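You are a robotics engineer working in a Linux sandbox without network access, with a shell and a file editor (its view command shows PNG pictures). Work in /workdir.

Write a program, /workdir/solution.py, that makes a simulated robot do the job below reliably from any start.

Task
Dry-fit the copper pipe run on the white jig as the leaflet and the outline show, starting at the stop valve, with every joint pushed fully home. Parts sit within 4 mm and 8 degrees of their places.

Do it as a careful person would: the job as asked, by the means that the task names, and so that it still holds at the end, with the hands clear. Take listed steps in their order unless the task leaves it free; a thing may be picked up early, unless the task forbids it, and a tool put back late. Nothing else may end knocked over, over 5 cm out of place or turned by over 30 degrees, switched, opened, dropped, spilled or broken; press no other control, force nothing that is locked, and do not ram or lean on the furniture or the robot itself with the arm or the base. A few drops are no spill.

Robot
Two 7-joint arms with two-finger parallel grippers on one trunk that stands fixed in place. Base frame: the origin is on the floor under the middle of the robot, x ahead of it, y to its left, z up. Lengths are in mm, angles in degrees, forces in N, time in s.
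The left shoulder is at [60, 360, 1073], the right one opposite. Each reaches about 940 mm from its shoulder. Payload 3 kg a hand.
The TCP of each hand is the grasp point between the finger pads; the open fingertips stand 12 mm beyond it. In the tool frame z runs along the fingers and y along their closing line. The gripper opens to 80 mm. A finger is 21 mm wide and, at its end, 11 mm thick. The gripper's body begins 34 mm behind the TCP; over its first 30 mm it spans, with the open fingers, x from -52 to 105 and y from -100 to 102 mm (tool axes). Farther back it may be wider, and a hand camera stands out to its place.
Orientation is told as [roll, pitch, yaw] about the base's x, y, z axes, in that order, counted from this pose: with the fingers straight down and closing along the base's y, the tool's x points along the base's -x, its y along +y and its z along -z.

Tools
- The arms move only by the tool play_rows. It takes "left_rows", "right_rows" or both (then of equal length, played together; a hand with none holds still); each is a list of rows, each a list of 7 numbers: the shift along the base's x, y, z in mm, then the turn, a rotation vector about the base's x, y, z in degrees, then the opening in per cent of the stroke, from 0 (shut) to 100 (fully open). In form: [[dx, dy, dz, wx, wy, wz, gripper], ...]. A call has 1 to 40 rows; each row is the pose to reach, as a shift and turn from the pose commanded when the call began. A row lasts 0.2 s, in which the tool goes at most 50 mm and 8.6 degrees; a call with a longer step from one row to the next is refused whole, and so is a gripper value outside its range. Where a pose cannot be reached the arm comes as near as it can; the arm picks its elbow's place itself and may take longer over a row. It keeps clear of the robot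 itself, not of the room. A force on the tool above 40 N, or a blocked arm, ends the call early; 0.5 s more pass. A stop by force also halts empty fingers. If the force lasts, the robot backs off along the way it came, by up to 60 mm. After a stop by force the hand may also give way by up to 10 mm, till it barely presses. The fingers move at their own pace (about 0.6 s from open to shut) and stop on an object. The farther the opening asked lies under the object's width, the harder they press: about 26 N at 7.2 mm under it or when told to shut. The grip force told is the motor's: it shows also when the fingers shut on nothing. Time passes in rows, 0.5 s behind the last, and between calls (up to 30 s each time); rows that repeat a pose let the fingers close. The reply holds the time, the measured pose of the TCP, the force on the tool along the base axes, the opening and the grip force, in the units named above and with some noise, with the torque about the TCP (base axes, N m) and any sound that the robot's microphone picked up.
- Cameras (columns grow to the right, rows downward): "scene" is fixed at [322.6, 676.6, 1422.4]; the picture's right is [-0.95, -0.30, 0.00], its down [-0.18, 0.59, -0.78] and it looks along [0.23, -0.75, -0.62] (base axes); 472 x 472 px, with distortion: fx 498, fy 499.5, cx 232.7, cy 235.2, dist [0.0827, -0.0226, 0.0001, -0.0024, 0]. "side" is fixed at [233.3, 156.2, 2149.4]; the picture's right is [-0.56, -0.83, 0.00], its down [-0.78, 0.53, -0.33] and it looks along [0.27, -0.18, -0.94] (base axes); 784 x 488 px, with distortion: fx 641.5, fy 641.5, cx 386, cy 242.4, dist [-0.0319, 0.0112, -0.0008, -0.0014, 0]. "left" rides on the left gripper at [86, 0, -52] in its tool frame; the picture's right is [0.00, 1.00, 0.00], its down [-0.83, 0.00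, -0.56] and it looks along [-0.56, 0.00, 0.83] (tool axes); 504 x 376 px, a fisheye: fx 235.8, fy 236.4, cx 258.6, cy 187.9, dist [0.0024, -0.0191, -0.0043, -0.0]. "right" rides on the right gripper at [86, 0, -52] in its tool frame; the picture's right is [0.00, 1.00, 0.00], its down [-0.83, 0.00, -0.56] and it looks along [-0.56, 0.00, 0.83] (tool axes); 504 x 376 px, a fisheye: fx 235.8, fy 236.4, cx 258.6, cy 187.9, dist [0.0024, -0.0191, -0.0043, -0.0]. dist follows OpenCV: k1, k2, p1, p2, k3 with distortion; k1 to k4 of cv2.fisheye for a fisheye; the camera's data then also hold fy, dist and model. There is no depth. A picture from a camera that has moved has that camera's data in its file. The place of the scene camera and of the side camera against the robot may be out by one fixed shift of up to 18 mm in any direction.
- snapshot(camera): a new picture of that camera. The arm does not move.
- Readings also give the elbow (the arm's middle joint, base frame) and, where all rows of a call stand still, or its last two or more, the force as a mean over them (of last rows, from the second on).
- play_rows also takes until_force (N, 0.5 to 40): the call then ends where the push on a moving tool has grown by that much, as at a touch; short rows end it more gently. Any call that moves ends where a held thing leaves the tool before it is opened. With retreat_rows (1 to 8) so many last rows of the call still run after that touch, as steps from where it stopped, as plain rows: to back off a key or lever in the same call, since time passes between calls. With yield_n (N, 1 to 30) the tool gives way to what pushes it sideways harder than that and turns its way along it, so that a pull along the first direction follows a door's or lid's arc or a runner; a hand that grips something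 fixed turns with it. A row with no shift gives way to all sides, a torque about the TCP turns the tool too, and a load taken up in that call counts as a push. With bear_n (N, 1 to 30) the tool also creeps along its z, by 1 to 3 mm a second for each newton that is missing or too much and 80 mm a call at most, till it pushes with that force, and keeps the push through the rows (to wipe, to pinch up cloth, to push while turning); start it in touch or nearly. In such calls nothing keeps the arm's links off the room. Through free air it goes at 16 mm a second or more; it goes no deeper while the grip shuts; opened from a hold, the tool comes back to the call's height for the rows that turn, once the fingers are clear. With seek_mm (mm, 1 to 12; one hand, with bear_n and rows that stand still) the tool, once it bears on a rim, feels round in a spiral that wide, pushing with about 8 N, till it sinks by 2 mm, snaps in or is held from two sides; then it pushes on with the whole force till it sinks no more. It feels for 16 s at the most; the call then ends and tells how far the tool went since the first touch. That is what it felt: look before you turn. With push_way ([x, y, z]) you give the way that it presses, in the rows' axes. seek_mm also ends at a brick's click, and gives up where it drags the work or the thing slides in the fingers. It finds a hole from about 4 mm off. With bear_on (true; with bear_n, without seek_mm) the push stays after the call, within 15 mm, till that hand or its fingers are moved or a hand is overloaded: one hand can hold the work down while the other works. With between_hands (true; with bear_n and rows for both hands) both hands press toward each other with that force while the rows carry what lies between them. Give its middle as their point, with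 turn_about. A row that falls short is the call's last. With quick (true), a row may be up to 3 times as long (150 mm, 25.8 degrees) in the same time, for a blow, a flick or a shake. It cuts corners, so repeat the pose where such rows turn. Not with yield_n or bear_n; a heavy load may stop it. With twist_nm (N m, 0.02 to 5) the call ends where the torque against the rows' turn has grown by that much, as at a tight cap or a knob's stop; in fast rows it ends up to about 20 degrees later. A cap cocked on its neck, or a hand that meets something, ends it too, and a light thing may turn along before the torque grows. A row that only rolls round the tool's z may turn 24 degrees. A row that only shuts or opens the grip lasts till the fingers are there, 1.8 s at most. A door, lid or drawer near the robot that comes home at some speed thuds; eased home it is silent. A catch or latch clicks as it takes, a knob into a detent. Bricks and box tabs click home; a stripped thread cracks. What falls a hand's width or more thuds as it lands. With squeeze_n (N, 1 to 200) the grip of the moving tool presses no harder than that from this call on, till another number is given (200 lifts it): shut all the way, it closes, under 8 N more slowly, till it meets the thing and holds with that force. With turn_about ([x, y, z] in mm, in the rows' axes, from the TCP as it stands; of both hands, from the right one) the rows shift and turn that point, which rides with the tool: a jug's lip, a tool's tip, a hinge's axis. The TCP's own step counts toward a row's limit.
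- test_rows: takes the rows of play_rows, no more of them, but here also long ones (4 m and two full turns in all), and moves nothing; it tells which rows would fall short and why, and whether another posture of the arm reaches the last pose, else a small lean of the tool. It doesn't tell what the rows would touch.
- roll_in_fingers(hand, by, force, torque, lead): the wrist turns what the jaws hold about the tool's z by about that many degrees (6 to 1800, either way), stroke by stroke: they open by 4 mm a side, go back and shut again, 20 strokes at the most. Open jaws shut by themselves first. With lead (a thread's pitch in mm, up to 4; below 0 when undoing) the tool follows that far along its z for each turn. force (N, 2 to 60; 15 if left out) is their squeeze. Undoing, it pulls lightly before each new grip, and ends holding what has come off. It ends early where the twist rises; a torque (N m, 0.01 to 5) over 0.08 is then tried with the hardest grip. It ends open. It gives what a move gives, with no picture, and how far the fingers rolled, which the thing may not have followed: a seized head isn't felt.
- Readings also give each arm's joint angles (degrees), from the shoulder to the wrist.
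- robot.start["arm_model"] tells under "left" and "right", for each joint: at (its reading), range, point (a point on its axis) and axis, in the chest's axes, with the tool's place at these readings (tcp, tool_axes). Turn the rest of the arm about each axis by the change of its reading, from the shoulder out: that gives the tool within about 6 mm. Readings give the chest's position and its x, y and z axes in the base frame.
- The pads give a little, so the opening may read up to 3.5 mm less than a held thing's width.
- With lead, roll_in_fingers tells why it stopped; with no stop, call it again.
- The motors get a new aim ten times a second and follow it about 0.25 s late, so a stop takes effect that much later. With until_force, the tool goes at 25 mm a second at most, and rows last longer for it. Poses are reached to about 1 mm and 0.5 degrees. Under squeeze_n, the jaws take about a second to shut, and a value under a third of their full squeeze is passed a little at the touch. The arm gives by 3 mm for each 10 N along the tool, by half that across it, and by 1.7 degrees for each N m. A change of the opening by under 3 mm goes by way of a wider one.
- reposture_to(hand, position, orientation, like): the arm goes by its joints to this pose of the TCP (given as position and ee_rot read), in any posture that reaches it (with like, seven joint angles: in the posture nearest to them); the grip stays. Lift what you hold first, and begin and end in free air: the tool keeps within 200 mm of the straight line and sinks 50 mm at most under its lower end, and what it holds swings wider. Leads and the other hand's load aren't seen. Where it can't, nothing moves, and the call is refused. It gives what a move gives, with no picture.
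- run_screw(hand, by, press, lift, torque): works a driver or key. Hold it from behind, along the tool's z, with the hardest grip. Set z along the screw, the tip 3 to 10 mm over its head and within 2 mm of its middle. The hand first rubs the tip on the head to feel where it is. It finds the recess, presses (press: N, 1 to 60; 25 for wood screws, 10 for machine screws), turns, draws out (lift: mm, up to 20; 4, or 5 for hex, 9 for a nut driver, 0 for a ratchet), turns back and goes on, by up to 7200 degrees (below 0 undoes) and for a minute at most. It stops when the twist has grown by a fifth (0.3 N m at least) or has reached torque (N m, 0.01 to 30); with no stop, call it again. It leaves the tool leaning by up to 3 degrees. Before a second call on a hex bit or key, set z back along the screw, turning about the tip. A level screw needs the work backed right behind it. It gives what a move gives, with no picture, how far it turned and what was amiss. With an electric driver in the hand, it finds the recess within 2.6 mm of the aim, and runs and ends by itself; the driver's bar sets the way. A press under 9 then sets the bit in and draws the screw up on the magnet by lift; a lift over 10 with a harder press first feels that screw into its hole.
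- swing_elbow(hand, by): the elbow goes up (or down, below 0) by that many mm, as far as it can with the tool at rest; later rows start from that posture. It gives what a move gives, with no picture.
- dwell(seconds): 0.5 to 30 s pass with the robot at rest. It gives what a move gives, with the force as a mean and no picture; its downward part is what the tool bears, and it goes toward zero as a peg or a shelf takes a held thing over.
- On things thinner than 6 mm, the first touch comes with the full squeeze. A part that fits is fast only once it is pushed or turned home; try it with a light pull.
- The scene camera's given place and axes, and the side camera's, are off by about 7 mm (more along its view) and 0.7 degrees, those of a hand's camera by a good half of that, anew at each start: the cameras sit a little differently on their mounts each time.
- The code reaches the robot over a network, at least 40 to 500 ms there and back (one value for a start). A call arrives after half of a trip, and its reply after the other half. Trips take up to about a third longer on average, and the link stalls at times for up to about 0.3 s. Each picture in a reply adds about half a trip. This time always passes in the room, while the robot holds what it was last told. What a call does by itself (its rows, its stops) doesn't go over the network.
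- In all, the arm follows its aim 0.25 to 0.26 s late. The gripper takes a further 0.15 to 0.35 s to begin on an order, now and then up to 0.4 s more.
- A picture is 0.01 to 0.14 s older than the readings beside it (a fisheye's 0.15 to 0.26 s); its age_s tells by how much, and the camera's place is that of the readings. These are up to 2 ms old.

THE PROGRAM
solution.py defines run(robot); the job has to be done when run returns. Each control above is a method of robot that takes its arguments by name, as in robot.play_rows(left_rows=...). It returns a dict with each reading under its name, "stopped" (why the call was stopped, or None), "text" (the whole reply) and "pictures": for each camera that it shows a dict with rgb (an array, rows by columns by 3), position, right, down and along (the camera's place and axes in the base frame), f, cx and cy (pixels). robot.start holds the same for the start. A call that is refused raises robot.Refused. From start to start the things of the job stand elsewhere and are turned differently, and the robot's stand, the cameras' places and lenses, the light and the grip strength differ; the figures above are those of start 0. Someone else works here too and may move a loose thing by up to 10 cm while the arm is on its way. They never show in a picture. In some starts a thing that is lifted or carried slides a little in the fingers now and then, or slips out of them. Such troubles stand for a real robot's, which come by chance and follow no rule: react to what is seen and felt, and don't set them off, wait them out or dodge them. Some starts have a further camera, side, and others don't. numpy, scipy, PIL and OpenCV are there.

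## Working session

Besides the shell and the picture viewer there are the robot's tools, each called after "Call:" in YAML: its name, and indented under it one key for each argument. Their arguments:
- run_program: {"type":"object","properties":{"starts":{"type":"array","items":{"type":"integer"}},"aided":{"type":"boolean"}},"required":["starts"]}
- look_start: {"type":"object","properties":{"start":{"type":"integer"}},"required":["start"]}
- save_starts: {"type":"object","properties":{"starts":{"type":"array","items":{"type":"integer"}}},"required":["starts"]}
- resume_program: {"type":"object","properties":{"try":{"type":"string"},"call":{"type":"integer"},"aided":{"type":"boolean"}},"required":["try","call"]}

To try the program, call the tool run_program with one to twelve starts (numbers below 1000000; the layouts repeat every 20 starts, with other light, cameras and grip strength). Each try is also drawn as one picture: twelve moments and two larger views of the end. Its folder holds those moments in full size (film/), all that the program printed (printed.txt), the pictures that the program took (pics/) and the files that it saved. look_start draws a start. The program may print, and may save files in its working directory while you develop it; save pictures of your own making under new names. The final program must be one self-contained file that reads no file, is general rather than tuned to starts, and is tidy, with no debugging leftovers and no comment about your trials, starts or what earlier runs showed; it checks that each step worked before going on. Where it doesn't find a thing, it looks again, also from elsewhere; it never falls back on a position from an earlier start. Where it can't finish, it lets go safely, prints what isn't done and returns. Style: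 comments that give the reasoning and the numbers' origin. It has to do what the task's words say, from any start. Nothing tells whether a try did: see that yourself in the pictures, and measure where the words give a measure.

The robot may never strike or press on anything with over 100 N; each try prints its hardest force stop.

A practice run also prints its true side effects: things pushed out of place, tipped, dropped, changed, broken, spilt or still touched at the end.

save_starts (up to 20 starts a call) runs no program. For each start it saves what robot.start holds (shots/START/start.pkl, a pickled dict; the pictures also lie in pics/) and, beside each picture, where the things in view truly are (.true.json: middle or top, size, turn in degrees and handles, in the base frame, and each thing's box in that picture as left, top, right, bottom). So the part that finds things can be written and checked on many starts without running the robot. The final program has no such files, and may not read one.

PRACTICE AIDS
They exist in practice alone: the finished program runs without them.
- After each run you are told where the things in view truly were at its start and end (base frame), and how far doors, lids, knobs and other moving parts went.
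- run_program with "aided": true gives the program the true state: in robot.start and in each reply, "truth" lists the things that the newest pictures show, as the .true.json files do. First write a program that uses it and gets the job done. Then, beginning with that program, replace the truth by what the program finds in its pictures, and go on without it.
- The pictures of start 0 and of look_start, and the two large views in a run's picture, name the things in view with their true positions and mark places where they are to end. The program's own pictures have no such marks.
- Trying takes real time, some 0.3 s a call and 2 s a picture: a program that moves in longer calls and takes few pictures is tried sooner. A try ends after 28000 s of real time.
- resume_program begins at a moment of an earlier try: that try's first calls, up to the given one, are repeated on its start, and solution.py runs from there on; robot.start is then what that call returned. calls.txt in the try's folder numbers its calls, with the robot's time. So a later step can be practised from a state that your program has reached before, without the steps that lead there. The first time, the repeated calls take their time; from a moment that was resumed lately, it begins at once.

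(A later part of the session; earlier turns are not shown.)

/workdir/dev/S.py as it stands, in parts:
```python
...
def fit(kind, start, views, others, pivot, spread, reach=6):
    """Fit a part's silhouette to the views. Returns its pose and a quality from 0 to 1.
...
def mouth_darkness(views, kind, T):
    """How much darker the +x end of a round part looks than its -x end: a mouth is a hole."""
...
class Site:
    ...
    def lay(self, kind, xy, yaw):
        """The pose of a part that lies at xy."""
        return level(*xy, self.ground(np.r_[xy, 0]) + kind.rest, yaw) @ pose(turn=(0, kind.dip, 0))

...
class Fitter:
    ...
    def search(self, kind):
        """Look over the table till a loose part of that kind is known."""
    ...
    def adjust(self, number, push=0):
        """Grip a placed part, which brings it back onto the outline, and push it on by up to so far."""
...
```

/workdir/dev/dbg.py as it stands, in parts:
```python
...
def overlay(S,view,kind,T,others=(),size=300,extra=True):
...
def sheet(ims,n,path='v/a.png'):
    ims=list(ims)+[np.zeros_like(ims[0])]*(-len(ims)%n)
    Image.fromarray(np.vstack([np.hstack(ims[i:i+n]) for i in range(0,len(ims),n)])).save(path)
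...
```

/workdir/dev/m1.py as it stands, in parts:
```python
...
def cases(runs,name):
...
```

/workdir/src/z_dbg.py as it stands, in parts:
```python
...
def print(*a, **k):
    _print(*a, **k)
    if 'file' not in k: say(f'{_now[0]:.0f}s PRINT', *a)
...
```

```bash
cd /workdir; ls runs/027_start8; cat /tmp/mk/* | grep -v "^The run" | cut -c1-260; grep -v "   elbow" runs/027_start8/trace.txt | grep -n "" | sed -n '5,40p' | cut -c1-200
```

```text
calls.txt
film
film.png
log.pkl
pics
printed.txt
solution.py
trace.txt
== 1 (662, 61)
2r 3r 4r 5r 6r 7r 8r 9r 10r 11r> 11r/ 12r 13r> 13l 14r> 14r 15r 16r> 16r | sim 2228s cpu 81 {'repost': 172, 'look': 119} {'viewpoint': 7, 'plan': 26, 'adjust': 13}
{'elbow-wall': 124, 'wrist-wall': 15, 'limit': 12, 'hand-wall': 15, 'hands': 303, 'hand-leaflet': 6, 'room': 9, 'load': 16}
== 10 (512, 61)
2r 3l 4r 5r 6r 7r 8r 9r 10r 11r> 11l/ 12r 13r> 13r 14r> 14l 15r 16r> 16l | sim 2449s cpu 84 {'repost': 255, 'look': 119} {'viewpoint': 8, 'plan': 29, 'adjust': 9}
{'elbow-wall': 112, 'wrist-wall': 15, 'limit': 4, 'hand-wall': 6, 'hands': 260, 'hand-leaflet': 7, 'room': 8, 'load': 14}
== 11 (512, 111)
2r 3l 4r 5r 6r> 6l 7r 8r 9r 10r 11r> 11r/ 12r 13r> 13r 14r> 14r 15r 16r> 16l | sim 2358s cpu 87 {'repost': 224, 'look': 122} {'viewpoint': 9, 'plan': 34, 'adjust': 10}
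{'elbow-wall': 3, 'wrist-wall': 15, 'limit': 1, 'hand-wall': 8, 'hands': 258, 'hand-leaflet': 6, 'room': 9, 'load': 15}
  !! elbow-wall (3, '', ['persist', 'survey_jig', 'use', 'sweep'])
  !! limit (1, 16, ['measure', 'look_at', 'travel', 'sweep'])
== 12 (612, 161)
2r 3r 4r 5r 6r 7r 8r 9r 10r 11r/ 12r> 12l 13r> 13l 14r> 14r 15r 16r> 16r | sim 2199s cpu 90 {'repost': 175, 'look': 119} {'viewpoint': 8, 'plan': 29, 'adjust': 22}
{'elbow-wall': 44, 'wrist-wall': 15, 'limit': 13, 'hand-wall': 15, 'hands': 324, 'hand-leaflet': 6, 'room': 8, 'load': 16}
== 13 (562, 11)
2r 3r 4r 5r 6r 7r 8r 9r 10r 11r> 11l/ 12r 13r 14r> 14l 15r 16r> 16l | sim 2277s cpu 79 {'repost': 213, 'look': 116} {'viewpoint': 7, 'plan': 28, 'adjust': 10}
{'elbow-wall': 159, 'wrist-wall': 17, 'limit': 1, 'hand-wall': 7, 'hands': 261, 'hand-leaflet': 7, 'room': 8, 'load': 16}
  !! limit (1, 5, ['measure', 'look_at', 'travel', 'sweep'])
== 14 (562, 161)
2r 3r 4r 5r 6r> 6l 7r 8r 9r 10r 11r> 11r/ 12r 13r> 13l 14r> 14r 15r 16r> 16r | sim 2222s cpu 82 {'repost': 175, 'look': 122} {'viewpoint': 8, 'plan': 29, 'adjust': 11}
{'elbow-wall': 31, 'wrist-wall': 15, 'limit': 4, 'hand-wall': 6, 'hand-leaflet': 6, 'hands': 268, 'room': 9, 'load': 16}
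== 15 (562, 161)
2r 3r 4r 5r 6l 7l 8r 9r 10r 11r/ 12r 13r 14r> 14r 15r 16r> 16r | sim 2049s cpu 74 {'repost': 161, 'look': 113} {'viewpoint': 8, 'plan': 27, 'adjust': 10}
{'elbow-wall': 42, 'wrist-wall': 13, 'limit': 6, 'hand-wall': 2, 'hand-leaflet': 9, 'hands': 291, 'room': 8, 'load': 14}
  !! hand-wall (2, '', ['persist', 'survey_jig', 'use', 'sweep'])
== 16 (712, 111)
2r 3r 4r 5r 6r 7r 8r 9r 10r 11r! 11r 12r> 12l 13r> 13l 14r> 14r 15r 16r> 16r | sim 2322s cpu 96 {'repost': 194, 'look': 119} {'viewpoint': 6, 'plan': 30, 'adjust': 26}
{'elbow-wall': 86, 'wrist-wall': 17, 'limit': 13, 'hand-wall': 7, 'hands': 346, 'hand-leaflet': 9, 'room': 9, 'load': 16}
== 17 (612, 161)
2r 3r 4r 5r 6r 7r 8r 9r 10r 11r/ 12r> 12l 13r> 13l 14r> 14r 15r 16r> 16r | sim 2211s cpu 95 {'repost': 181, 'look': 119} {'viewpoint': 8, 'plan': 30, 'adjust': 23}
{'elbow-wall': 29, 'wrist-wall': 17, 'limit': 3, 'hand-wall': 7, 'hands': 324, 'hand-leaflet': 6, 'room': 8, 'load': 16}
  !! elbow-wall (29, 13, ['measure', 'look_at', 'travel', 'sweep'])
== 19 (712, 161)
2r> 2l 3r 4r 5r 6r 7r 8r 9r 10r> 10l 11r> 11l/ 12r> 12l 13r> 13l 14r> 14r 15r 16r> 16r | sim 2686s cpu 406 {'repost': 240, 'look': 128} {'viewpoint': 19, 'plan': 112, 'adjust': 85}
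{'elbow-wall': 42, 'wrist-wall': 16, 'limit': 12, 'hand-wall': 8, 'hand-leaflet': 8, 'hands': 368, 'room': 8, 'load': 15}
== 2 (612, 111)
2r 3r 4r 5r 6r 7r 8r 9r 10r 11r 12r> 12l 13r> 13l 14r> 14r 15r 16r> 16r | sim 2244s cpu 332 {'repost': 186, 'look': 119} {'viewpoint': 22, 'plan': 105, 'adjust': 46}
{'elbow-wall': 69, 'wrist-wall': 15, 'limit': 9, 'hand-wall': 7, 'hands': 351, 'hand-leaflet': 7, 'room': 8, 'load': 12}
== 5 (562, 161)
2r 3r 4r 5r 6r 7r 8r 9r 10r 11r/ 12r 13r> 13l 14r> 14r 15r 16r> 16r | sim 2031s cpu 73 {'repost': 145, 'look': 116} {'viewpoint': 8, 'plan': 25, 'adjust': 11}
{'elbow-wall': 39, 'wrist-wall': 16, 'limit': 5, 'hand-wall': 19, 'hands': 291, 'hand-leaflet': 6, 'room': 9, 'load': 13}
== 6 (612, 161)
2r 3r 4r 5r 6r 7r 8r 9r 10r 11r 12r> 12l 13r> 13l 14r> 14r 15r 16r> 16r | sim 2221s cpu 98 {'repost': 189, 'look': 119} {'viewpoint': 7, 'plan': 34, 'adjust': 25}
{'elbow-wall': 28, 'wrist-wall': 16, 'limit': 8, 'hand-wall': 9, 'hand-leaflet': 14, 'hands': 324, 'room': 9, 'load': 16}
  !! elbow-wall (28, '', ['persist', 'survey_jig', 'use', 'sweep'])
== 7 (512, 111)
2r 3r 4r 5l 6l 7r 8r 9r 10r 11r/ 12r 13r> 13r 14r> 14l 15r 16r> 16l | sim 2246s cpu 83 {'repost': 206, 'look': 116} {'viewpoint': 8, 'plan': 30, 'adjust': 10}
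{'elbow-wall': 68, 'wrist-wall': 15, 'limit': 3, 'hand-wall': 10, 'hands': 257, 'hand-leaflet': 8, 'room': 8, 'load': 16}
== 9 (612, 161)
2r 3r 4r 5r 6r 7r 8r 9r 10r 11r/ 12r> 12l 13r> 13l 14r>! 14r> 14r 15r 16r> 16r | sim 2208s cpu 107 {'repost': 176, 'look': 119} {'viewpoint': 7, 'plan': 56, 'adjust': 22}
{'elbow-wall': 36, 'wrist-wall': 11, 'limit': 11, 'hand-wall': 7, 'hand-leaflet': 6, 'hands': 305, 'room': 8, 'load': 13}
5:   measured 0.91 0.91
6:230s measure [2] medium pipe [765.4 -240.8 764.9 0.0 0.0 1.4] 0.71 # 138 true [-0.4 -0.2 0.1] -89.00 90
7:230s plan [2] 2 0 right [-39.0 0.0 3.4 0.0 -0.0 0.0] at [726.5 -241.8 768.3 0.0 0.0 1.4]
8:   pick # 139 0.95 [0.1 0.4 -0.0 0.0 0.0 0.0]
9:257s grip [0] 20.50
10:269s PRINT Step 2: the right arm didn't get there: stopped in row 4 (right hand): the held thing left the tool; the commanded pose is now the measured one.
11:275s take_stock [3] 14 v 27 long(772,-491,1) medi(770,-391,1) shor(773,-541,0) shor(771,-441,1) elbo(566,-368,-88) thre(580,-526,178) stop(660,-523,-177) stop(659,-459,-87) tee(581,-252,95) adap(58
12:   measured 0.92 0.92
13:291s measure [1] medium pipe [769.2 -390.9 764.7 -0.0 0.0 1.4] 0.72 # 209 true [-0.2 -0.1 0.3] -89.00 90
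14:291s plan [2] 2 0 right [-39.0 0.0 3.4 0.0 -0.0 0.0] at [730.2 -391.9 768.1 -0.0 0.0 1.4]
15:   pick # 210 0.96 [0.1 0.7 -0.0 0.0 0.0 -0.1]
16:316s grip [0] 20.70
17:   hold 0.89 0.45 [-1.0 -0.2 0.4 0.0 0.1 0.1] # 211 true [0.6 0.3 -0.3] 90
18:   fair 0.89
19:   tight [-0.2 -0.2 -0.0 0.0 0.1 0.1]
20:     stop [20.2 -0.3 0.1] [-1.0 0.4 0.7]
21:   in [20.2 -0.3 -0.1]
22:351s insert [0] 2
23:   seen 2 0.96 gap 0.08 [1.0 -0.1 -0.0 0.1 0.0 0.5] # 216 true [0.1 -0.6 -0.4] 0.00
24:   measured 0.81 0.79
25:384s measure [1] tee [581.0 -252.0 768.4 0.0 -0.0 95.2] 0.81 # 224 true [-0.8 -0.2 0.6] 95.00 0
26:384s plan [0] 3 0 right [-0.0 29.0 3.4 0.0 -0.0 90.0] at [552.2 -254.6 771.8 -0.0 -0.0 -174.8]
27:   pick # 225 0.77 [-0.3 0.1 -0.0 -0.0 0.0 0.2]
28:417s grip [0] 28.80
29:   hold 0.65 0.50 [0.3 0.4 -0.1 0.2 0.2 -0.3] # 226 true [0.5 0.2 0.5] 0
30:   fair 0.65
31:   tight [0.2 0.4 -0.1 0.2 0.1 -0.2]
32:     stop [1.9 -0.6 0.2] [-0.3 0.5 1.3]
33:     stop [19.3 -0.2 0.1] [-0.9 0.5 0.5]
34:   in [19.3 -0.0 -0.0]
35:456s insert [0] 3
36:   seen 3 0.82 gap -0.06 [2.0 0.1 0.0 0.0 -0.1 0.1] # 231 true [1.3 -0.3 0.6] 0.00
37:471s take_stock [4] 14 v 38 long(772,-491,1) shor(773,-541,0) shor(771,-441,1) long(768,-341,2) shor(767,-291,2) elbo(566,-368,-90) stop(660,-523,-177) tee(647,-275,-88) stop(659,-459,-87) thre(580
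38:484s take_stock [0] 14 v 39 long(772,-491,1) shor(773,-541,0) shor(771,-441,1) long(768,-341,2) shor(767,-291,2) elbo(566,-368,-90) stop(660,-523,-177) tee(647,-275,-88) stop(659,-459,-87) thre(580
39:491s take_stock [0] 15 v 40 long(772,-491,1) shor(773,-541,0) shor(771,-441,1) long(768,-341,2) shor(767,-291,2) elbo(566,-368,-90) stop(660,-523,-177) tee(647,-275,-88) stop(659,-459,-87) thre(580
40:   measured 0.94 0.94
```

```bash
cd /workdir && for k in 8 19 3; do echo == $k; grep -v "   elbow\|measured\|  pick #\|fair\|tight" runs/027_start$k/trace.txt | grep -B3 -A4 "left the tool" | grep -v "take_stock\|^--" | sed 's/the .* arm didn.t get there: stopped in//; s/; the commanded.*//' | cut -c1-150; done
```

```text
== 8
== 19
== 3
```

```bash
cd /workdir && for k in 8 19 3; do echo == $k; grep -v "^   elbow\|measured\|  pick #\|^   fair\|^   tight" runs/027_start$k/trace.txt | grep -a -B3 -A4 "held thing left" | grep -av "take_stock\|^--" | sed 's/the .* arm didn.t get there: stopped in//; s/; the commanded.*//' | cut -c1-150; done | head -100; wc runs/027_start8/trace.txt
```

```text
== 8
== 19
== 3
  821  9654 47253 runs/027_start8/trace.txt
```

```bash
cd /workdir && grep -c "held thing" runs/027_start8/trace.txt; type grep; cat > dev/ctx.py <<'EOF'
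import sys,re
pat,b,a=sys.argv[1],int(sys.argv[2]),int(sys.argv[3]); skip=r'^   elbow|measured|  pick #|^   fair|^   tight|take_stock'
for run in sys.argv[4:]:
    L=[l.rstrip() for l in open(f'/workdir/runs/{run}/trace.txt') if not re.search(skip,l)]; print('==',run); show=set()
    for i,l in enumerate(L):
        if re.search(pat,l): show|=set(range(max(0,i-b),min(len(L),i+a+1)))
    for i in sorted(show): print(('' if i-1 in show else '> ')+re.sub(r'; the commanded.*|the \w+ arm didn.t get there: stopped in|\.0\b| \[\d+\](?= )','',L[i]).replace('-0 ','0 ')[:170])
EOF
python dev/ctx.py "held thing" 2 1 027_start8 027_start19 027_start3
```

```text
5
grep is hashed (/bin/grep)
== 027_start8
== 027_start19
== 027_start3
```

```bash
cd /workdir && sed -i 's/|measured|/|^   measured|/' dev/ctx.py && python dev/ctx.py "held thing" 2 1 027_start8 027_start19 027_start3
```

```text
== 027_start8
> 230s plan 2 0 right [-39 0 3.4 0 0 0] at [726.5 -241.8 768.3 0 0 1.4]
257s grip 20.50
269s PRINT Step 2:  row 4 (right hand): the held thing left the tool
291s measure medium pipe [769.2 -390.9 764.7 0 0 1.4] 0.72 # 209 true [-0.2 -0.1 0.3] -89.00 90
> 554s plan 4 0 right [-39 0 3.4 0 0 0] at [622.3 -90.5 766 0 0 89.8]
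572s grip 20.60
574s PRINT Step 4:  row 1 (right hand): the held thing left the tool
   seen 3 0.85 gap 0.31 [1.8 -0.3 0 0 0 0.4] # 400 true [1.3 -0.3 0.6] 0.00
> 1126s plan 9 0 right [-2 0 6.5 0 0 180] at [660.7 -459.6 775 0 -3 0.2]
1153s grip 28.50
1158s PRINT Step 9:  row 13 (right hand): the held thing left the tool
   seen 8 0.96 gap -0.61 [2.4 -0.2 0 0 0 -0.4] # 646 true [1.3 -0.2 -0.4] 0.00
> 2782s grip 20.60
   hold 0.94 0.50 [0 0.3 -0.2 0 0.2 0.1] # 911 true [0.2 -0.3 -0.6] 90
2791s PRINT Step 14:  row 3 (right hand): the held thing left the tool
2815s grip 20.60
>    touched 4.42
   seen 7 0.71 gap 0.80 [-0.6 -0.5 0 0 0 1.2] # 1258 true [-1 -0.3 -0.4] 1.00
4300s PRINT Step 14:  row 6 (right hand): the held thing left the tool
4326s grip 20.40
== 027_start19
> 568s plan 4 0 right [-39 0 3.4 0 0 0] at [752.6 -328.6 768 0 0 -3.2]
597s grip 20.60
604s PRINT Step 4:  row 15 (right hand): the held thing left the tool
   seen 3 0.83 gap 0.66 [1.5 -0.7 0 0 -0.1 0.9] # 298 true [1 0.2 0.9] 1.00
> 1152s grip 20.60
   hold 0.97 0.48 [-0.2 0.1 0.2 0 -0.6 0.1] # 541 true [0 -0.1 0.1] 90
1168s PRINT Step 6:  row 2 (left hand): the held thing left the tool
   seen 5 0.85 gap -0.50 [-0.8 0.7 -0.1 0 0.1 0.4] # 553 true [-1.6 0.7 0.9] 0.00
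> 2050s plan 11 0 left [31.2 0.9 6 -8 20 0] at [651 44.7 773.9 -0.3 10.4 2.7]
2102s grip 29.00
2110s PRINT Step 11:  row 16 (left hand): the held thing left the tool
   seen 10 0.97 gap -1.26 [-1.8 -1 0 0 0 -1.1] # 737 true [-1.6 -0.3 -0.1] 0.00
== 027_start3
> 1451s plan 12 0 right [49 0 5 0 0 0] at [689.1 -544.9 769.5 0 0 5]
1479s grip 20.70
1495s PRINT Step 12:  row 5 (right hand): the held thing left the tool
1538s grip 20.60
> 2452s plan 14 0 left [29 0 3.4 0 0 0] at [470.9 -131.6 765.9 0 0 -90.1]
2512s grip 20.40
2518s PRINT Step 14:  row 15 (left hand): the held thing left the tool
   seen 7 0.83 gap 1.53 [1.1 -0.1 -0.1 0 -0.1 1.8] # 839 true [0.6 -0.9 -0.2] 2.00
> 2646s plan 14 0 left [29 0 3.4 0 0 180] at [474.8 -179.8 766 0 0 -168.7]
2704s grip 20.50
2709s PRINT Step 14:  row 1 (left hand): the held thing left the tool
2766s grip 20.50
```

```bash
cd /workdir && python dev/ctx.py "shut to 32" 3 0 027_start8 | head -24;  python dev/ctx.py "plan 1[12] |insert 1[12]" 0 0 027_start8 | tail -4; python dev/ctx.py "Step 14: the short" 22 0 027_start8 | head -50
```

```text
== 027_start8
>    in [14.8 0.5 -0.5]
1468s insert 11
   seen 11 0.84 gap 5.07 [4.2 -2.2 0 0 0 -2] # 711 true [4.5 -2 -0.4] 89.00
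1494s PRINT Step 11: the fingers shut to 32 mm on the elbow.
> 1548s grip 28.90
1556s adjust 11 7.81 right [782.3 -66.9 804.1 -8 9.9 180]
   seen 11 0.79 gap 3.89 [3 -1.2 0 0 0 -2.4] # 723 true [2.5 0 -0.4] 88.00
1578s PRINT Step 11: the fingers shut to 32 mm on the elbow.
   seen 11 0.77 gap 3.69 [2.9 -1.4 0 0 0 -2.8] # 727 true [2.5 0 -0.4] 88.00
1606s PRINT Step 11: the fingers shut to 32 mm on the elbow.
   seen 11 0.78 gap 4.33 [3.5 -0.9 -0.1 0 0 -1.7] # 731 true [2.5 0 -0.4] 88.00
1637s PRINT Step 11: the fingers shut to 32 mm on the elbow.
> 1661s grip 28.90
1669s adjust 11 7.19 right [789 -66.6 800.7 -8.1 -0.1 180]
   seen 11 0.82 gap 3.99 [3.3 -1.6 0 0 0 -2.3] # 739 true [2.5 -1 -0.4] 89.00
1704s PRINT Step 11: the fingers shut to 32 mm on the elbow.
   seen 11 0.79 gap 3.79 [2.9 -1.8 0 0 0 -2] # 743 true [2.5 -1 -0.4] 89.00
1746s PRINT Step 11: the fingers shut to 32 mm on the elbow.
   seen 11 0.78 gap 4.17 [3 -1.6 0 0 0 -2.3] # 747 true [2.5 -1 -0.4] 89.00
1778s PRINT Step 11: the fingers shut to 32 mm on the elbow.
   seen 11 0.75 gap 3.70 [2.7 -1.7 0 0 0 -2.7] # 751 true [2.5 -1 -0.4] 89.00
1818s PRINT Step 11: the fingers shut to 32 mm on the elbow.
== 027_start8
== 027_start8
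>      stop [1.8 -0.1 0.5] [-1 -0.4 0.2]
   blocked [1.9 -0.1 0.4] [0 0.2]
     stop [1.9 -0.2 -0.5] [-0.9 -3.2 1.1]
   blocked [1.9 -0.1 -0.5] [-0.8 -0.2]
   seen 7 0.77 gap 0.38 [3.3 -0.2 0 0 0 2.9] # 869 true [3 -0.3 0.6] 4.00
   hold 0.91 0.35 [-0.3 0.2 0 0 -0.6 -0.1] # 872 true [0.2 -0.5 0.2] 91
   touched 1.87
   blocked [-1.6 1.7 -0.7] [1 0]
   blocked [-1.4 0.3 0.9] [-1 0]
   blocked [-1.5 0.9 -0.4] [-1 -0.8]
   blocked [-1.7 1.3 -1.8] [-0.2 -1.5]
   blocked [-1.7 0.4 1.1] [-1 0.5]
   seen 7 0.75 gap -0.14 [3 0.3 0 0 0 3] # 878 true [2 -0.3 0.6] 3.00
   hold 0.89 0.42 [-0.2 -0.1 0.4 0 -0.3 -0.1] # 881 true [0.1 -0.5 -0] 90
   blocked [-1.6 0.9 -0.3] [-1.2 -0.8]
   blocked [-1.1 0.6 1.2] [-1.2 0.5]
   blocked [-1 1.1 -0.2] [-0.5 -1.8]
   blocked [-1 0.3 2.3] [-1 1.5]
   blocked [0.4 0.9 -0.2] [-1.8 -0.2]
   blocked [-0.4 0.9 -0.1] [-1.2 -1.5]
   blocked [0 2.4 -0.5] [0.2 -1.8]
   seen 7 0.78 gap 0.82 [4 -1.1 0 0 0.1 5.1] # 887 true [3 -2.3 0.6] 6.00
2668s PRINT Step 14: the short pipe didn't find its joint.
>    blocked [1 1 -0.3] [0 -0.2]
     stop [1 1 -0.4] [-2.8 -1.2 -1.2]
   blocked [0.9 1 -0.4] [-0.2 -0.2]
     stop [0.7 0.7 0.5] [-0.2 0.1 -0.2]
   blocked [1.1 0.7 0.4] [-0.2 0]
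   seen 7 0.75 gap 0.21 [3.3 -0.1 0 0 0 3] # 940 true [3 -0.3 0.6] 4.00
   hold 0.91 1.38 [-1 0.2 -0.2 0 0.6 -0.4] # 943 true [-0.6 -0.1 -0.3] 90
   blocked [-1.4 1.4 0.6] [-0.2 -0.5]
   blocked [-1.8 1.7 0.1] [-0.5 0]
   blocked [-1.6 1.4 -0.1] [-0.2 -0.8]
   blocked [-1.6 1.5 0.7] [-0.5 0.5]
   blocked [-1.9 1.7 -0] [0 -1]
   seen 7 0.81 gap 0.68 [1.8 -0.4 0 0 0.1 1.9] # 949 true [1 -0.3 -0.4] 3.00
   hold 0.91 0.54 [-0.5 -0.1 0.2 0 0 -0.2] # 952 true [0.3 -0.6 0.3] 90
   blocked [0.3 1 0.4] [-1 -0.2]
   blocked [0.1 1.1 -0.2] [0 -1.2]
   blocked [0 0.8 1.2] [-0.5 0.8]
   blocked [0.1 1.2 0.1] [-1 -1]
   blocked [0.1 0.5 2.2] [-1.2 0.5]
   blocked [0 2.6 -0.1] [0.8 -1.5]
   blocked [0.2 1.1 -0] [-0.2 -0.2]
   seen 7 0.81 gap 0.04 [3.2 0 0 0 0 3.2] # 958 true [2 -0.3 0.6] 4.00
3046s PRINT Step 14: the short pipe didn't find its joint.
3093s grip 20.70
3097s adjust 10 right [759.2 -60.9 802.2 -0.3 -0.1 0.3]
   seen 7 0.77 gap 0.45 [3.5 -0.2 0 0 0 3.5] # 966 true [2 -0.3 -0.4] 4.00
```

```bash
cd /workdir && python dev/ctx.py "plan 11 " 1 7 027_start8 | head -14;  python dev/ctx.py "1818s" 0 8 027_start8; grep -c "adjust.* 6 " runs/027_start*/trace.txt; python dev/ctx.py "plan 16 " 0 12 027_start0 027_start3 | grep -v "measure\|plan\|grip" | head -44
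```

```text
== 027_start8
== 027_start8
> 1818s PRINT Step 11: the fingers shut to 32 mm on the elbow.
   seen 11 0.81 gap 3.84 [2.8 -1.7 0 0 0 -2.2] # 755 true [2.5 -1 -0.4] 89.00
1858s grip 36.30
1866s adjust 11 6.84 right [794 -61 802.1 0 -19.9 45]
   seen 11 0.74 gap -0.89 [-1.9 -1.2 -0.1 0 0 -1] # 759 true [-1.5 -1 -0.4] 0.00
1894s grip 20.70
1899s adjust 4 right [712.1 -7.3 801.1 -0.2 0.1 90.1]
   seen 11 0.77 gap -0.54 [-0.4 -1.4 0 0 0 -0.9] # 763 true [-0.5 -1 -0.4] 0.00
1923s measure long pipe [771.7 -490.9 764.8 0 0 1.5] 0.82 # 777 true [-0.7 -0.1 0.2] -89.00 90
runs/027_start0/trace.txt:2
runs/027_start18/trace.txt:5
runs/027_start19/trace.txt:7
runs/027_start3/trace.txt:2
runs/027_start8/trace.txt:7
== 027_start0
== 027_start3
```

```bash
cd /workdir && cat > dev/st.py <<'EOF'
"""blocked attempts before each insertion, per step"""
import sys,re,collections
tab=collections.defaultdict(list)
for run in sys.argv[1:]:
    n=0; last=None
    for l in open(f'/workdir/runs/{run}/trace.txt'):
        if l.startswith('   blocked'): n+=1
        if l.startswith('   in ['): last=l.split('[')[1].split()[0]
        m=re.search(r's insert \[\d+\] (\d+)',l)
        if m: tab[int(m.group(1))].append(f'{n}/{float(last):.0f}'); n=0
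for k in sorted(tab): print(k,' '.join(tab[k]))
EOF
python dev/st.py 027_start19 027_start8 027_start0 027_start18 027_start3
```

```text
2 0/20 0/20 0/20 0/20 0/20
3 1/18 0/19 0/21 0/20 1/19
4 3/21 0/21 0/20 1/22 0/20
5 0/19 0/20 0/21 0/21 0/20
6 0/21 0/21 1/21 0/20 1/21
7 3/20 0/19 0/21 0/20 0/19
8 0/22 0/21 0/20 1/21 0/22
9 1/19 0/21 0/19 0/19 0/22
10 0/21 0/22 0/22 0/22 0/21
11 0/22 0/15 0/22 0/19 0/18
12 0/23 0/22 1/23 17/13 0/22
13 0/21 0/22 0/19 0/13 0/20
14 0/22 51/21 0/21 15/21 0/23
15 0/18 0/8 0/18 0/20 0/19
16 0/14 0/15 7/13 0/14 15/14
```

```bash
cd /workdir && sed -i "s/L=\[l.rstrip() for/L=[re.sub(r' \\\\[\\\\d+\\\\](?= )','',l.rstrip()) for/" dev/ctx.py && python dev/ctx.py "plan 11 " 1 5 027_start8 | head -14; python dev/ctx.py "insert 15" 0 22 027_start0 027_start3 | cut -c1-130 | head -50
```

```text
== 027_start8
> 1404s measure elbow [565.4 -367.8 768.3 0 0 -88.2] 0.55 # 703 true [0.1 0.8 0.7] -89.00 0
1404s plan 11 1 right [0 29.6 3.3 0 10 90] at [595 -366.9 771.6 0 10 1.8]
1404s plan 11 0 right [0 29.6 3.3 0 10 90] at [595 -366.9 771.6 0 10 1.8]
1426s grip 28.90
   hold 0.78 1.43 [-0.4 0.2 -0.2 0 1.8 0.8] # 705 true [0.1 0.1 -1.3] 1
     stop [14.8 0 -0.5] [-0.6 0.2 0.1]
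   in [14.8 0.5 -0.5]
1468s insert 11
== 027_start0
> 2210s insert 15
   seen 15 0.81 gap -1.34 [3.2 -1.6 0 0 0 0.5] # 552 true [1.8 -0.4 0.2] 1.00
2232s measure thread cap [532.7 -461.2 766.3 0 0 -0.7] 0.90 # 565 true [0.3 1.2 0.7] -90.00 89
2232s plan 16 0 right [0 0 5 0 0 -90] at [532.7 -459.9 771.1 0 -16 -90.7] relay [572.3 47.6 769.3 0 0 0]
2261s grip 17.80
2295s measure thread cap [574.4 47.7 764.4 0 0 -90.4] 1.00 # 577 true [-0.4 0.3 0.6] 0.00 90
2295s plan 16 0 right [-3.9 0 7.9 0 10 180] at [574.4 51.6 772.3 0 10 89.6]
2322s grip 25.70
   hold 0.98 2.04 [0.6 1 -1.7 0 2.3 0.8] # 579 true [0.8 -0.3 -1.3] 90
   touched 3.87
   seen 15 0.79 gap -0.34 [1.9 -0.9 0 0 -0.1 -1.6] # 585 true [0.8 0.6 0.2] 0.00
   hold 1.00 0.92 [1.6 0.2 -1.5 0 1.7 0.3] # 588 true [2 -0.3 -1.2] 90
   touched 18.67
   seen 15 0.81 gap -1.02 [2.1 -0.2 0 0 0 -0.6] # 594 true [0.8 0.6 0.2] 89.00
   hold 0.98 0.66 [1.6 -0.1 -1 0 1.7 0.2] # 597 true [2 -0.8 -0.9] 90
   blocked [-1.1 1.5 0.6] [0 -0.2]
   blocked [-1.3 0.2 0.9] [-0.2 0]
   blocked [-1.2 0.3 -0.8] [0.2 -0.8]
   blocked [-1.2 0.5 -1.1] [-1 -0.2]
   blocked [-1 -0.7 -0.8] [-1 -1]
   blocked [-1.1 -0.6 -0.5] [-1 0.8]
   blocked [-1 1.9 -1.3] [1.8 -0.8]
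   seen 15 0.75 gap -0.76 [3 -1.4 0 0 0 -0.4] # 603 true [1.8 -0.4 0.2] 0.00
== 027_start3
> 3168s insert 15
   seen 15 0.78 gap -1.67 [3 -0.1 0 0 0 -1.1] # 974 true [2.5 0.4 -0.2] 0.00
3200s measure thread cap [450.9 -597.7 766.7 0 0 5.3] 0.90 # 987 true [1.1 0.7 0.3] -85.00 89
3200s plan 16 0 right [0 -2.7 7.5 0 20 -90] at [450.9 -598.3 774.7 0 4 -84.7] relay [472.1 -102.2 772.6 0 4 -0]
3235s grip 17.80
3269s measure thread cap [470.8 -101.4 764.7 0 0 -90.8] 1.00 # 999 true [1.2 -0.6 0.3] 0.00 89
3269s plan 16 0 left [-3.9 0 7.9 0 -10 0] at [470.8 -97.5 772.6 0 -10 -90.8]
3307s PRINT Step 16: the thread cap isn't where it was.
   seen 15 0.72 gap -1.05 [3.9 0.2 0 0 0 -1.3] # 1012 true [2.5 0.4 -0.2] 0.00
3337s measure thread cap [489.8 -165.2 764.7 0 0 -67.1] 1.00 # 1025 true [0.2 -0.8 0.3] 23.00 90
3337s plan 16 0 left [-3.9 0 7.9 0 -10 0] at [488.3 -161.6 772.6 0 -10 -67.1]
3361s grip 25.70
   hold 0.82 0.40 [1.9 -0.1 -1.2 0 -1.2 -0.3] # 1027 true [-0.6 0.4 -0.9] 90
   blocked [-2 -0.1 -0.3] [0 -0.2]
   blocked [-2.1 -0.1 0.7] [0.2 0.2]
   blocked [-1.9 -0.2 -0.1] [0.5 -0.5]
   seen 15 0.76 gap 0.00 [2.9 -1.3 0 0 0 -0.7] # 1033 true [2.5 -0.6 -0.2] 0.00
   hold 0.88 0.51 [1.8 -0.1 -1.3 0 -1.2 0.1] # 1036 true [-1.5 0.5 -0] 90
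   blocked [-1.1 0.1 0.3] [0.8 -0.5]
   blocked [-1 -0.4 -1.1] [0 -1.2]
   blocked [-1.2 1.2 0.4] [1.2 0]
   blocked [-0.9 -1.1 0.1] [-1.2 0]
   blocked [-0.8 1.5 -0.8] [1 -1]
```

```bash
cd /workdir && cat > dev/m2.py <<'EOF'
from m1 import *
R=['027_start0','027_start3','027_start8','027_start18','027_start19','021_start4']
def true_T(f,k,c,yaw): return f.site.lay(k,c[:2],yaw+(90 if k is S.CAP else -90))
if __name__=='__main__':
  ims=[]
  for run,f,k,T0,views,others,c,yaw,tl in cases(R,sys.argv[1:]):
    T=true_T(f,k,c,yaw); T,q=S.fit(k,T,views,others,T,(3,3,.1,.1,.1,5),3); vs=sorted(views,key=lambda v:-(v.place[:3,3]-T[:3,3])@T[:3,0])
    print(run[4:],k.name,tl,round(q,2),round(float(S.mouth_darkness(views,k,T)),2),end=' | ')
    ims.append(np.vstack([overlay(S,v,k,T,size=110,extra=False) for v in vs]))
  sheet(ims,12)
EOF
python dev/m2.py "thread cap"
```

```text
start0 thread cap 89 0.9 0.7 | start0 thread cap 90 1.0 0.26 | start0 thread cap 90 1.0 0.48 | start3 thread cap 89 0.89 0.72 | start3 thread cap 89 1.0 0.2 | start3 thread cap 90 1.0 0.04 | start3 thread cap 90 1.0 0.26 | start8 thread cap 89 0.94 0.84 | start8 thread cap 90 1.0 0.58 | start8 thread cap 90 1.0 0.72 | start18 thread cap 90 0.9 0.69 | start18 thread cap 90 1.0 0.86 | start19 thread cap 89 0.94 0.79 | start19 thread cap 89 1.0 0.34 | Traceback (most recent call last):
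  File "/workdir/dev/m2.py", line 6, in <module>
    for run,f,k,T0,views,others,c,yaw,tl in cases(R,sys.argv[1:]):
                                            ~~~~~^^^^^^^^^^^^^^^^
  File "/workdir/dev/m1.py", line 4, in cases
    f,v,V,L=site_of(run); ks=kinds(S)
            ~~~~~~~^^^^^
  File "/workdir/dev/t1.py", line 12, in site_of
    V,L=load(S,run); t=open(f'runs/{run}/trace.txt').read()
        ~~~~^^^^^^^
  File "/workdir/dev/dbg.py", line 20, in load
    d=sorted(glob.glob(f'runs/{n}*'))[-1]; V,L=pickle.load(open(d+'/log.pkl','rb'))
                                                           ~~~~^^^^^^^^^^^^^^^^^^^
FileNotFoundError: [Errno 2] No such file or directory: 'runs/021_start4/log.pkl'
```

View /workdir/v/a.png

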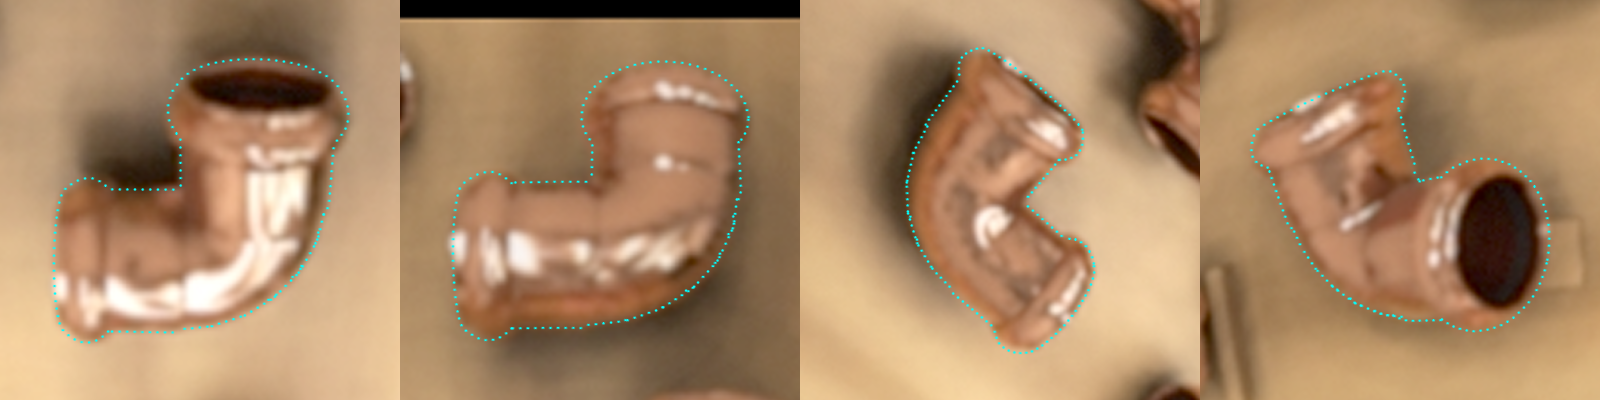

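```bash
cd /workdir && wc -l src/* && cat src/a_head.py src/b_parts.py
```

```text
   102 src/a_head.py
   130 src/b_parts.py
   296 src/c_see.py
   181 src/d_jig.py
   235 src/e_arm.py
   147 src/f_site.py
    61 src/g_plan.py
   759 src/h_job.py
    91 src/z_dbg.py
  2002 total
"""Dry-fit the copper pipe run on the white jig, joint by joint from the stop valve.

Units are mm, degrees and N. A pose is a 4 x 4 matrix, in the base frame unless
said otherwise.
"""
import itertools
from collections import Counter, namedtuple
from contextlib import suppress

import cv2
import numpy as np
from numpy.linalg import inv, norm
from scipy.optimize import least_squares
from scipy.spatial import cKDTree
from scipy.spatial.transform import Rotation


class Trouble(Exception):
    """A step went wrong in a way that a fresh look and another try may cure."""


class Lost(Exception):
    """Something that the job needs is nowhere to be seen."""


# ------------------------------------------------------------------ geometry

def pose(xyz=(0, 0, 0), turn=(0, 0, 0)):
    """Pose from a position and a rotation vector."""
    T = np.eye(4)
    T[:3, :3] = cv2.Rodrigues(np.radians(np.array(turn, float)))[0]
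    T[:3, 3] = xyz
    return T


def level(x, y, z, yaw=0):
    return pose((x, y, z), (0, 0, yaw))


def shifted(T, by):
    return pose(by) @ T


def carry(T, points):
    return np.asarray(points, float) @ T[:3, :3].T + T[:3, 3]


def turn_between(A, B):
    """Rotation vector that takes the axes of A to those of B."""
    return Rotation.from_matrix(B[:3, :3] @ A[:3, :3].T).as_rotvec(degrees=True)


def heading(v):
    return np.degrees(np.arctan2(v[1], v[0]))


def wrap(angle):
    return (angle + 180) % 360 - 180


def unit(v):
    return v / (norm(v, axis=-1, keepdims=True) + 1e-12)


def box(low, high):
    return np.array(list(itertools.product(*zip(low, high))), float)


def lathe(profile, sides=36):
    """Vertices of a solid turned about x, from (x, radius) pairs."""
    a = np.arange(sides) * 2 * np.pi / sides
    return np.vstack([np.c_[np.full(sides, x), r * np.cos(a), r * np.sin(a)] for x, r in profile])


def skin(piece):
    """Points about 4 mm apart on the lines that join the first and last ring of a piece."""
    first, last = piece[piece[:, 0] == piece[0, 0]], piece[piece[:, 0] == piece[-1, 0]]
    count = int(abs(last[0, 0] - first[0, 0]) / 4) + 2
    return np.linspace(first, last, count).reshape(-1, 3)


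def cheapest(options):
    """The option whose first item, its cost, is least; None if there is none."""
    return min((o for o in options if o[0] is not None), key=lambda o: o[0], default=None)


def plus(*costs):
    return None if None in costs else sum(costs)


UP = np.array([0., 0, 1])
DOWNWARD = pose(turn=(0, 180, 0))   # the tool's axes with the fingers straight down


def tool_pose(xyz, yaw=0, pitch=0, roll=0):
    return level(*xyz, yaw) @ pose(turn=(0, pitch, 0)) @ pose(turn=(roll, 0, 0)) @ DOWNWARD


def tool_yaw(T):
    return wrap(heading(T[:3, 1]) - 90)


# ------------------------------------------------------------------ the parts and the jig
# All sizes here were measured in close pictures of the kit and of the printed outline.

AXIS = 14.5         # the run's axis over the jig: the fittings rest on their 29 mm beads
DEPTH = 19.7        # a pipe goes this far into a socket
QUARTER = level(0, 0, 0, 90)


def socket(mouth, radius=12.5):
    """The bead and the sleeve of a socket that opens toward +x at x = mouth."""
    bead = [(0, 12.5), (.6, 13.1), (2, 14), (3.2, 14.4), (4.2, 14.5), (5.2, 14.35), (6.4, 13.7),
            (7.7, radius)]
    return [lathe([(mouth - d, r) for d, r in bead]),
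            lathe([(mouth - 7.7, radius), (mouth - 20, radius)])]


def bend():
    """The knee of an elbow, in slices, between sockets along +x and +y."""
    ring = lathe([(0, 12)]) - (0, 13, 0)
    rings = [carry(level(13, 13, 0, -a), ring) for a in np.linspace(0, 90, 7)]
    return [np.vstack(pair) for pair in zip(rings, rings[1:])]


# A way to grip a part: the point between the pads (part frame), the heading of the
# closing line, the width there, and how much less it is liked than the best one.
# A grip that covers a mouth can only serve to move the part.
Grip = namedtuple("Grip", "x y across width cost covers", defaults=(0, False))


class Kind:
    """One sort of part: convex pieces in its own frame, which lies level when z is up.

    nose is the distance from the origin to the end that meets the joint. Lying by itself,
    the part has its origin rest over the ground, and its nose dips by dip degrees.
    """

    def __init__(self, name, colour, pieces, nose, rest, grips, depth=DEPTH, dip=0):
        self.name, self.colour, self.pieces, self.grips = name, colour, pieces, grips
        self.nose, self.rest, self.depth, self.dip = nose, rest, depth, dip
        self.is_pipe = name.endswith("pipe")
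        self.is_round = name not in ("tee", "elbow")
        self.is_small = self.is_round and not self.is_pipe
        cloud = np.vstack([skin(p) for p in pieces] if self.is_pipe else pieces)
        self.cloud = cloud[np.unique(np.round(cloud / 2.5), axis=0, return_index=True)[1]]
        self.middle = (cloud.min(0) + cloud.max(0)) / 2


def pipe(name, length):
    # Held 9 mm from its free end, the fingers pass behind the saddle all the way home.
    half = length / 2
    grips = [Grip(s * (half - 9), 0, 90, 22, 1) for s in (1, -1)]
    if length > 110:    # only a long pipe leaves room between the saddle and the socket
        grips += [Grip(s * 27, 0, 90, 22) for s in (1, -1)]
    if length < 78:     # only a short one fits between the fingers end to end
        grips.append(Grip(0, 0, 0, length, 3, True))
    return Kind(name + " pipe", "copper", [lathe([(-half, 11), (half, 11)])], half, 11, grips)


def turned(pieces, yaw):
    return [carry(level(0, 0, 0, yaw), p) for p in pieces]


SHORT, MEDIUM, LONG = pipe("short", 76), pipe("medium", 96), pipe("long", 116)
TEE = Kind("tee", "copper",
           socket(33) + turned(socket(33), 90) + turned(socket(33), 180)
           + [lathe([(-13, 12), (13, 12)])] + turned([lathe([(0, 12), (13, 12)])], 90),
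           33, AXIS, [Grip(0, 29, 0, 29), Grip(29, 0, 90, 29, 1), Grip(-29, 0, 90, 29, 1)])
# The third grip has one pad on the knee and the other against both beads.
ELBOW = Kind("elbow", "copper", socket(33) + turned(socket(33), 90) + bend(),
             33, AXIS, [Grip(0, 29, 0, 29), Grip(29, 0, 90, 29), Grip(9.3, 9.3, 45, 37, 1.5)])
STOP_END = Kind("stop end", "copper",
                socket(12.5) + [lathe([(-7.5, 12.5), (-10, 12.2), (-11.7, 11), (-12.5, 9)])],
                12.5, AXIS, [Grip(-2, 0, 90, 29), Grip(0, 0, 0, 25, 3, True)], dip=3)
ADAPTOR = Kind("adaptor", "brass",
               socket(21.5, 13) + [lathe([(0, 15.5), (-7.5, 15.5)], 6),
                                   lathe([(-7.5, 10.4), (-21.5, 10.4)])],
               21.5, 13.7, [Grip(-19.5, 0, 90, 21), Grip(0, 0, 0, 43, 3, True)], dip=-3)
CAP = Kind("thread cap", "red", [lathe([(9, 13), (-8, 13), (-9, 12)])],
           9, 13, [Grip(-2.5, 0, 90, 26), Grip(0, 0, 0, 18, 3, True)], depth=14)


def lookalikes(kind):
    """The kinds that one of this kind may really be, each with its pose in this one's frame."""
    if kind.is_pipe:
        return [(other, pose((end * (other.nose - kind.nose), 0, 0)))
                for other in (SHORT, MEDIUM, LONG) for end in (1, -1) if other is not kind]
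    return [(TEE, level(0, 0, 0, yaw)) for yaw in (0, -90) if kind is ELBOW]


# The jig frame has its origin on the jig's top under the first tee, y toward the valve.
# The leaflet's steps: the part, its place (x, y, yaw), the heading in which it is pushed
# home, and the step whose part it joins (step 1 is the valve, which is fixed to the jig).
Step = namedtuple("Step", "kind x y yaw push joins")
STEPS = {
    2: Step(MEDIUM, 0, 61.3, 90, 90, 1),
    3: Step(TEE, 0, 0, 90, 90, 2),
    4: Step(MEDIUM, 0, -61.3, 90, 90, 3),
    5: Step(TEE, 0, -122.6, -90, 90, 4),
    6: Step(SHORT, 0, -173.9, 90, 90, 5),
    7: Step(ELBOW, 0, -225.2, 90, 90, 6),
    8: Step(LONG, -71.3, 0, 0, 0, 3),
    9: Step(STOP_END, -122.1, 0, 0, 0, 8),
    10: Step(SHORT, 51.3, -122.6, 180, 180, 5),
    11: Step(ELBOW, 102.6, -122.6, 90, 180, 10),
    12: Step(LONG, 102.6, -51.3, -90, -90, 11),
    13: Step(STOP_END, 102.6, -.5, -90, -90, 12),
    14: Step(SHORT, -51.3, -225.2, 0, 0, 7),
    15: Step(ADAPTOR, -91.1, -225.2, 0, 0, 14),
    16: Step(CAP, -107.6, -225.2, 0, 0, 15),
}
SADDLES = [(0, 39, 90), (0, -84, 90), (0, -187, 90), (-104, 0, 0), (64, -122.6, 0),
           (102.6, -19, 90), (-64, -225.2, 0)]      # x, y and the heading of the pipe in it
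PLATE = ((-167, -264), (136, 186))
VALVE = [box((-17, 90, 0), (17, 180, 32)), box((-22, 122, 0), (22, 168, 72))]  # body, wheel
TABLE_TO_JIG = 12   # the jig's thickness
TABLE_TO_KIT = 14   # the kit board's


def upstream(number):
    """The steps that lead from that one back to the valve, nearest first."""
    joins = STEPS[number].joins
    return [joins, *upstream(joins)] if joins in STEPS else []


def line_end(number):
    """The last step of the straight line that the step's part is pushed along."""
    onward = [n for n, step in STEPS.items() if (step.joins, step.push) == (number, STEPS[number].push)]
    return line_end(onward[0]) if onward else number
```

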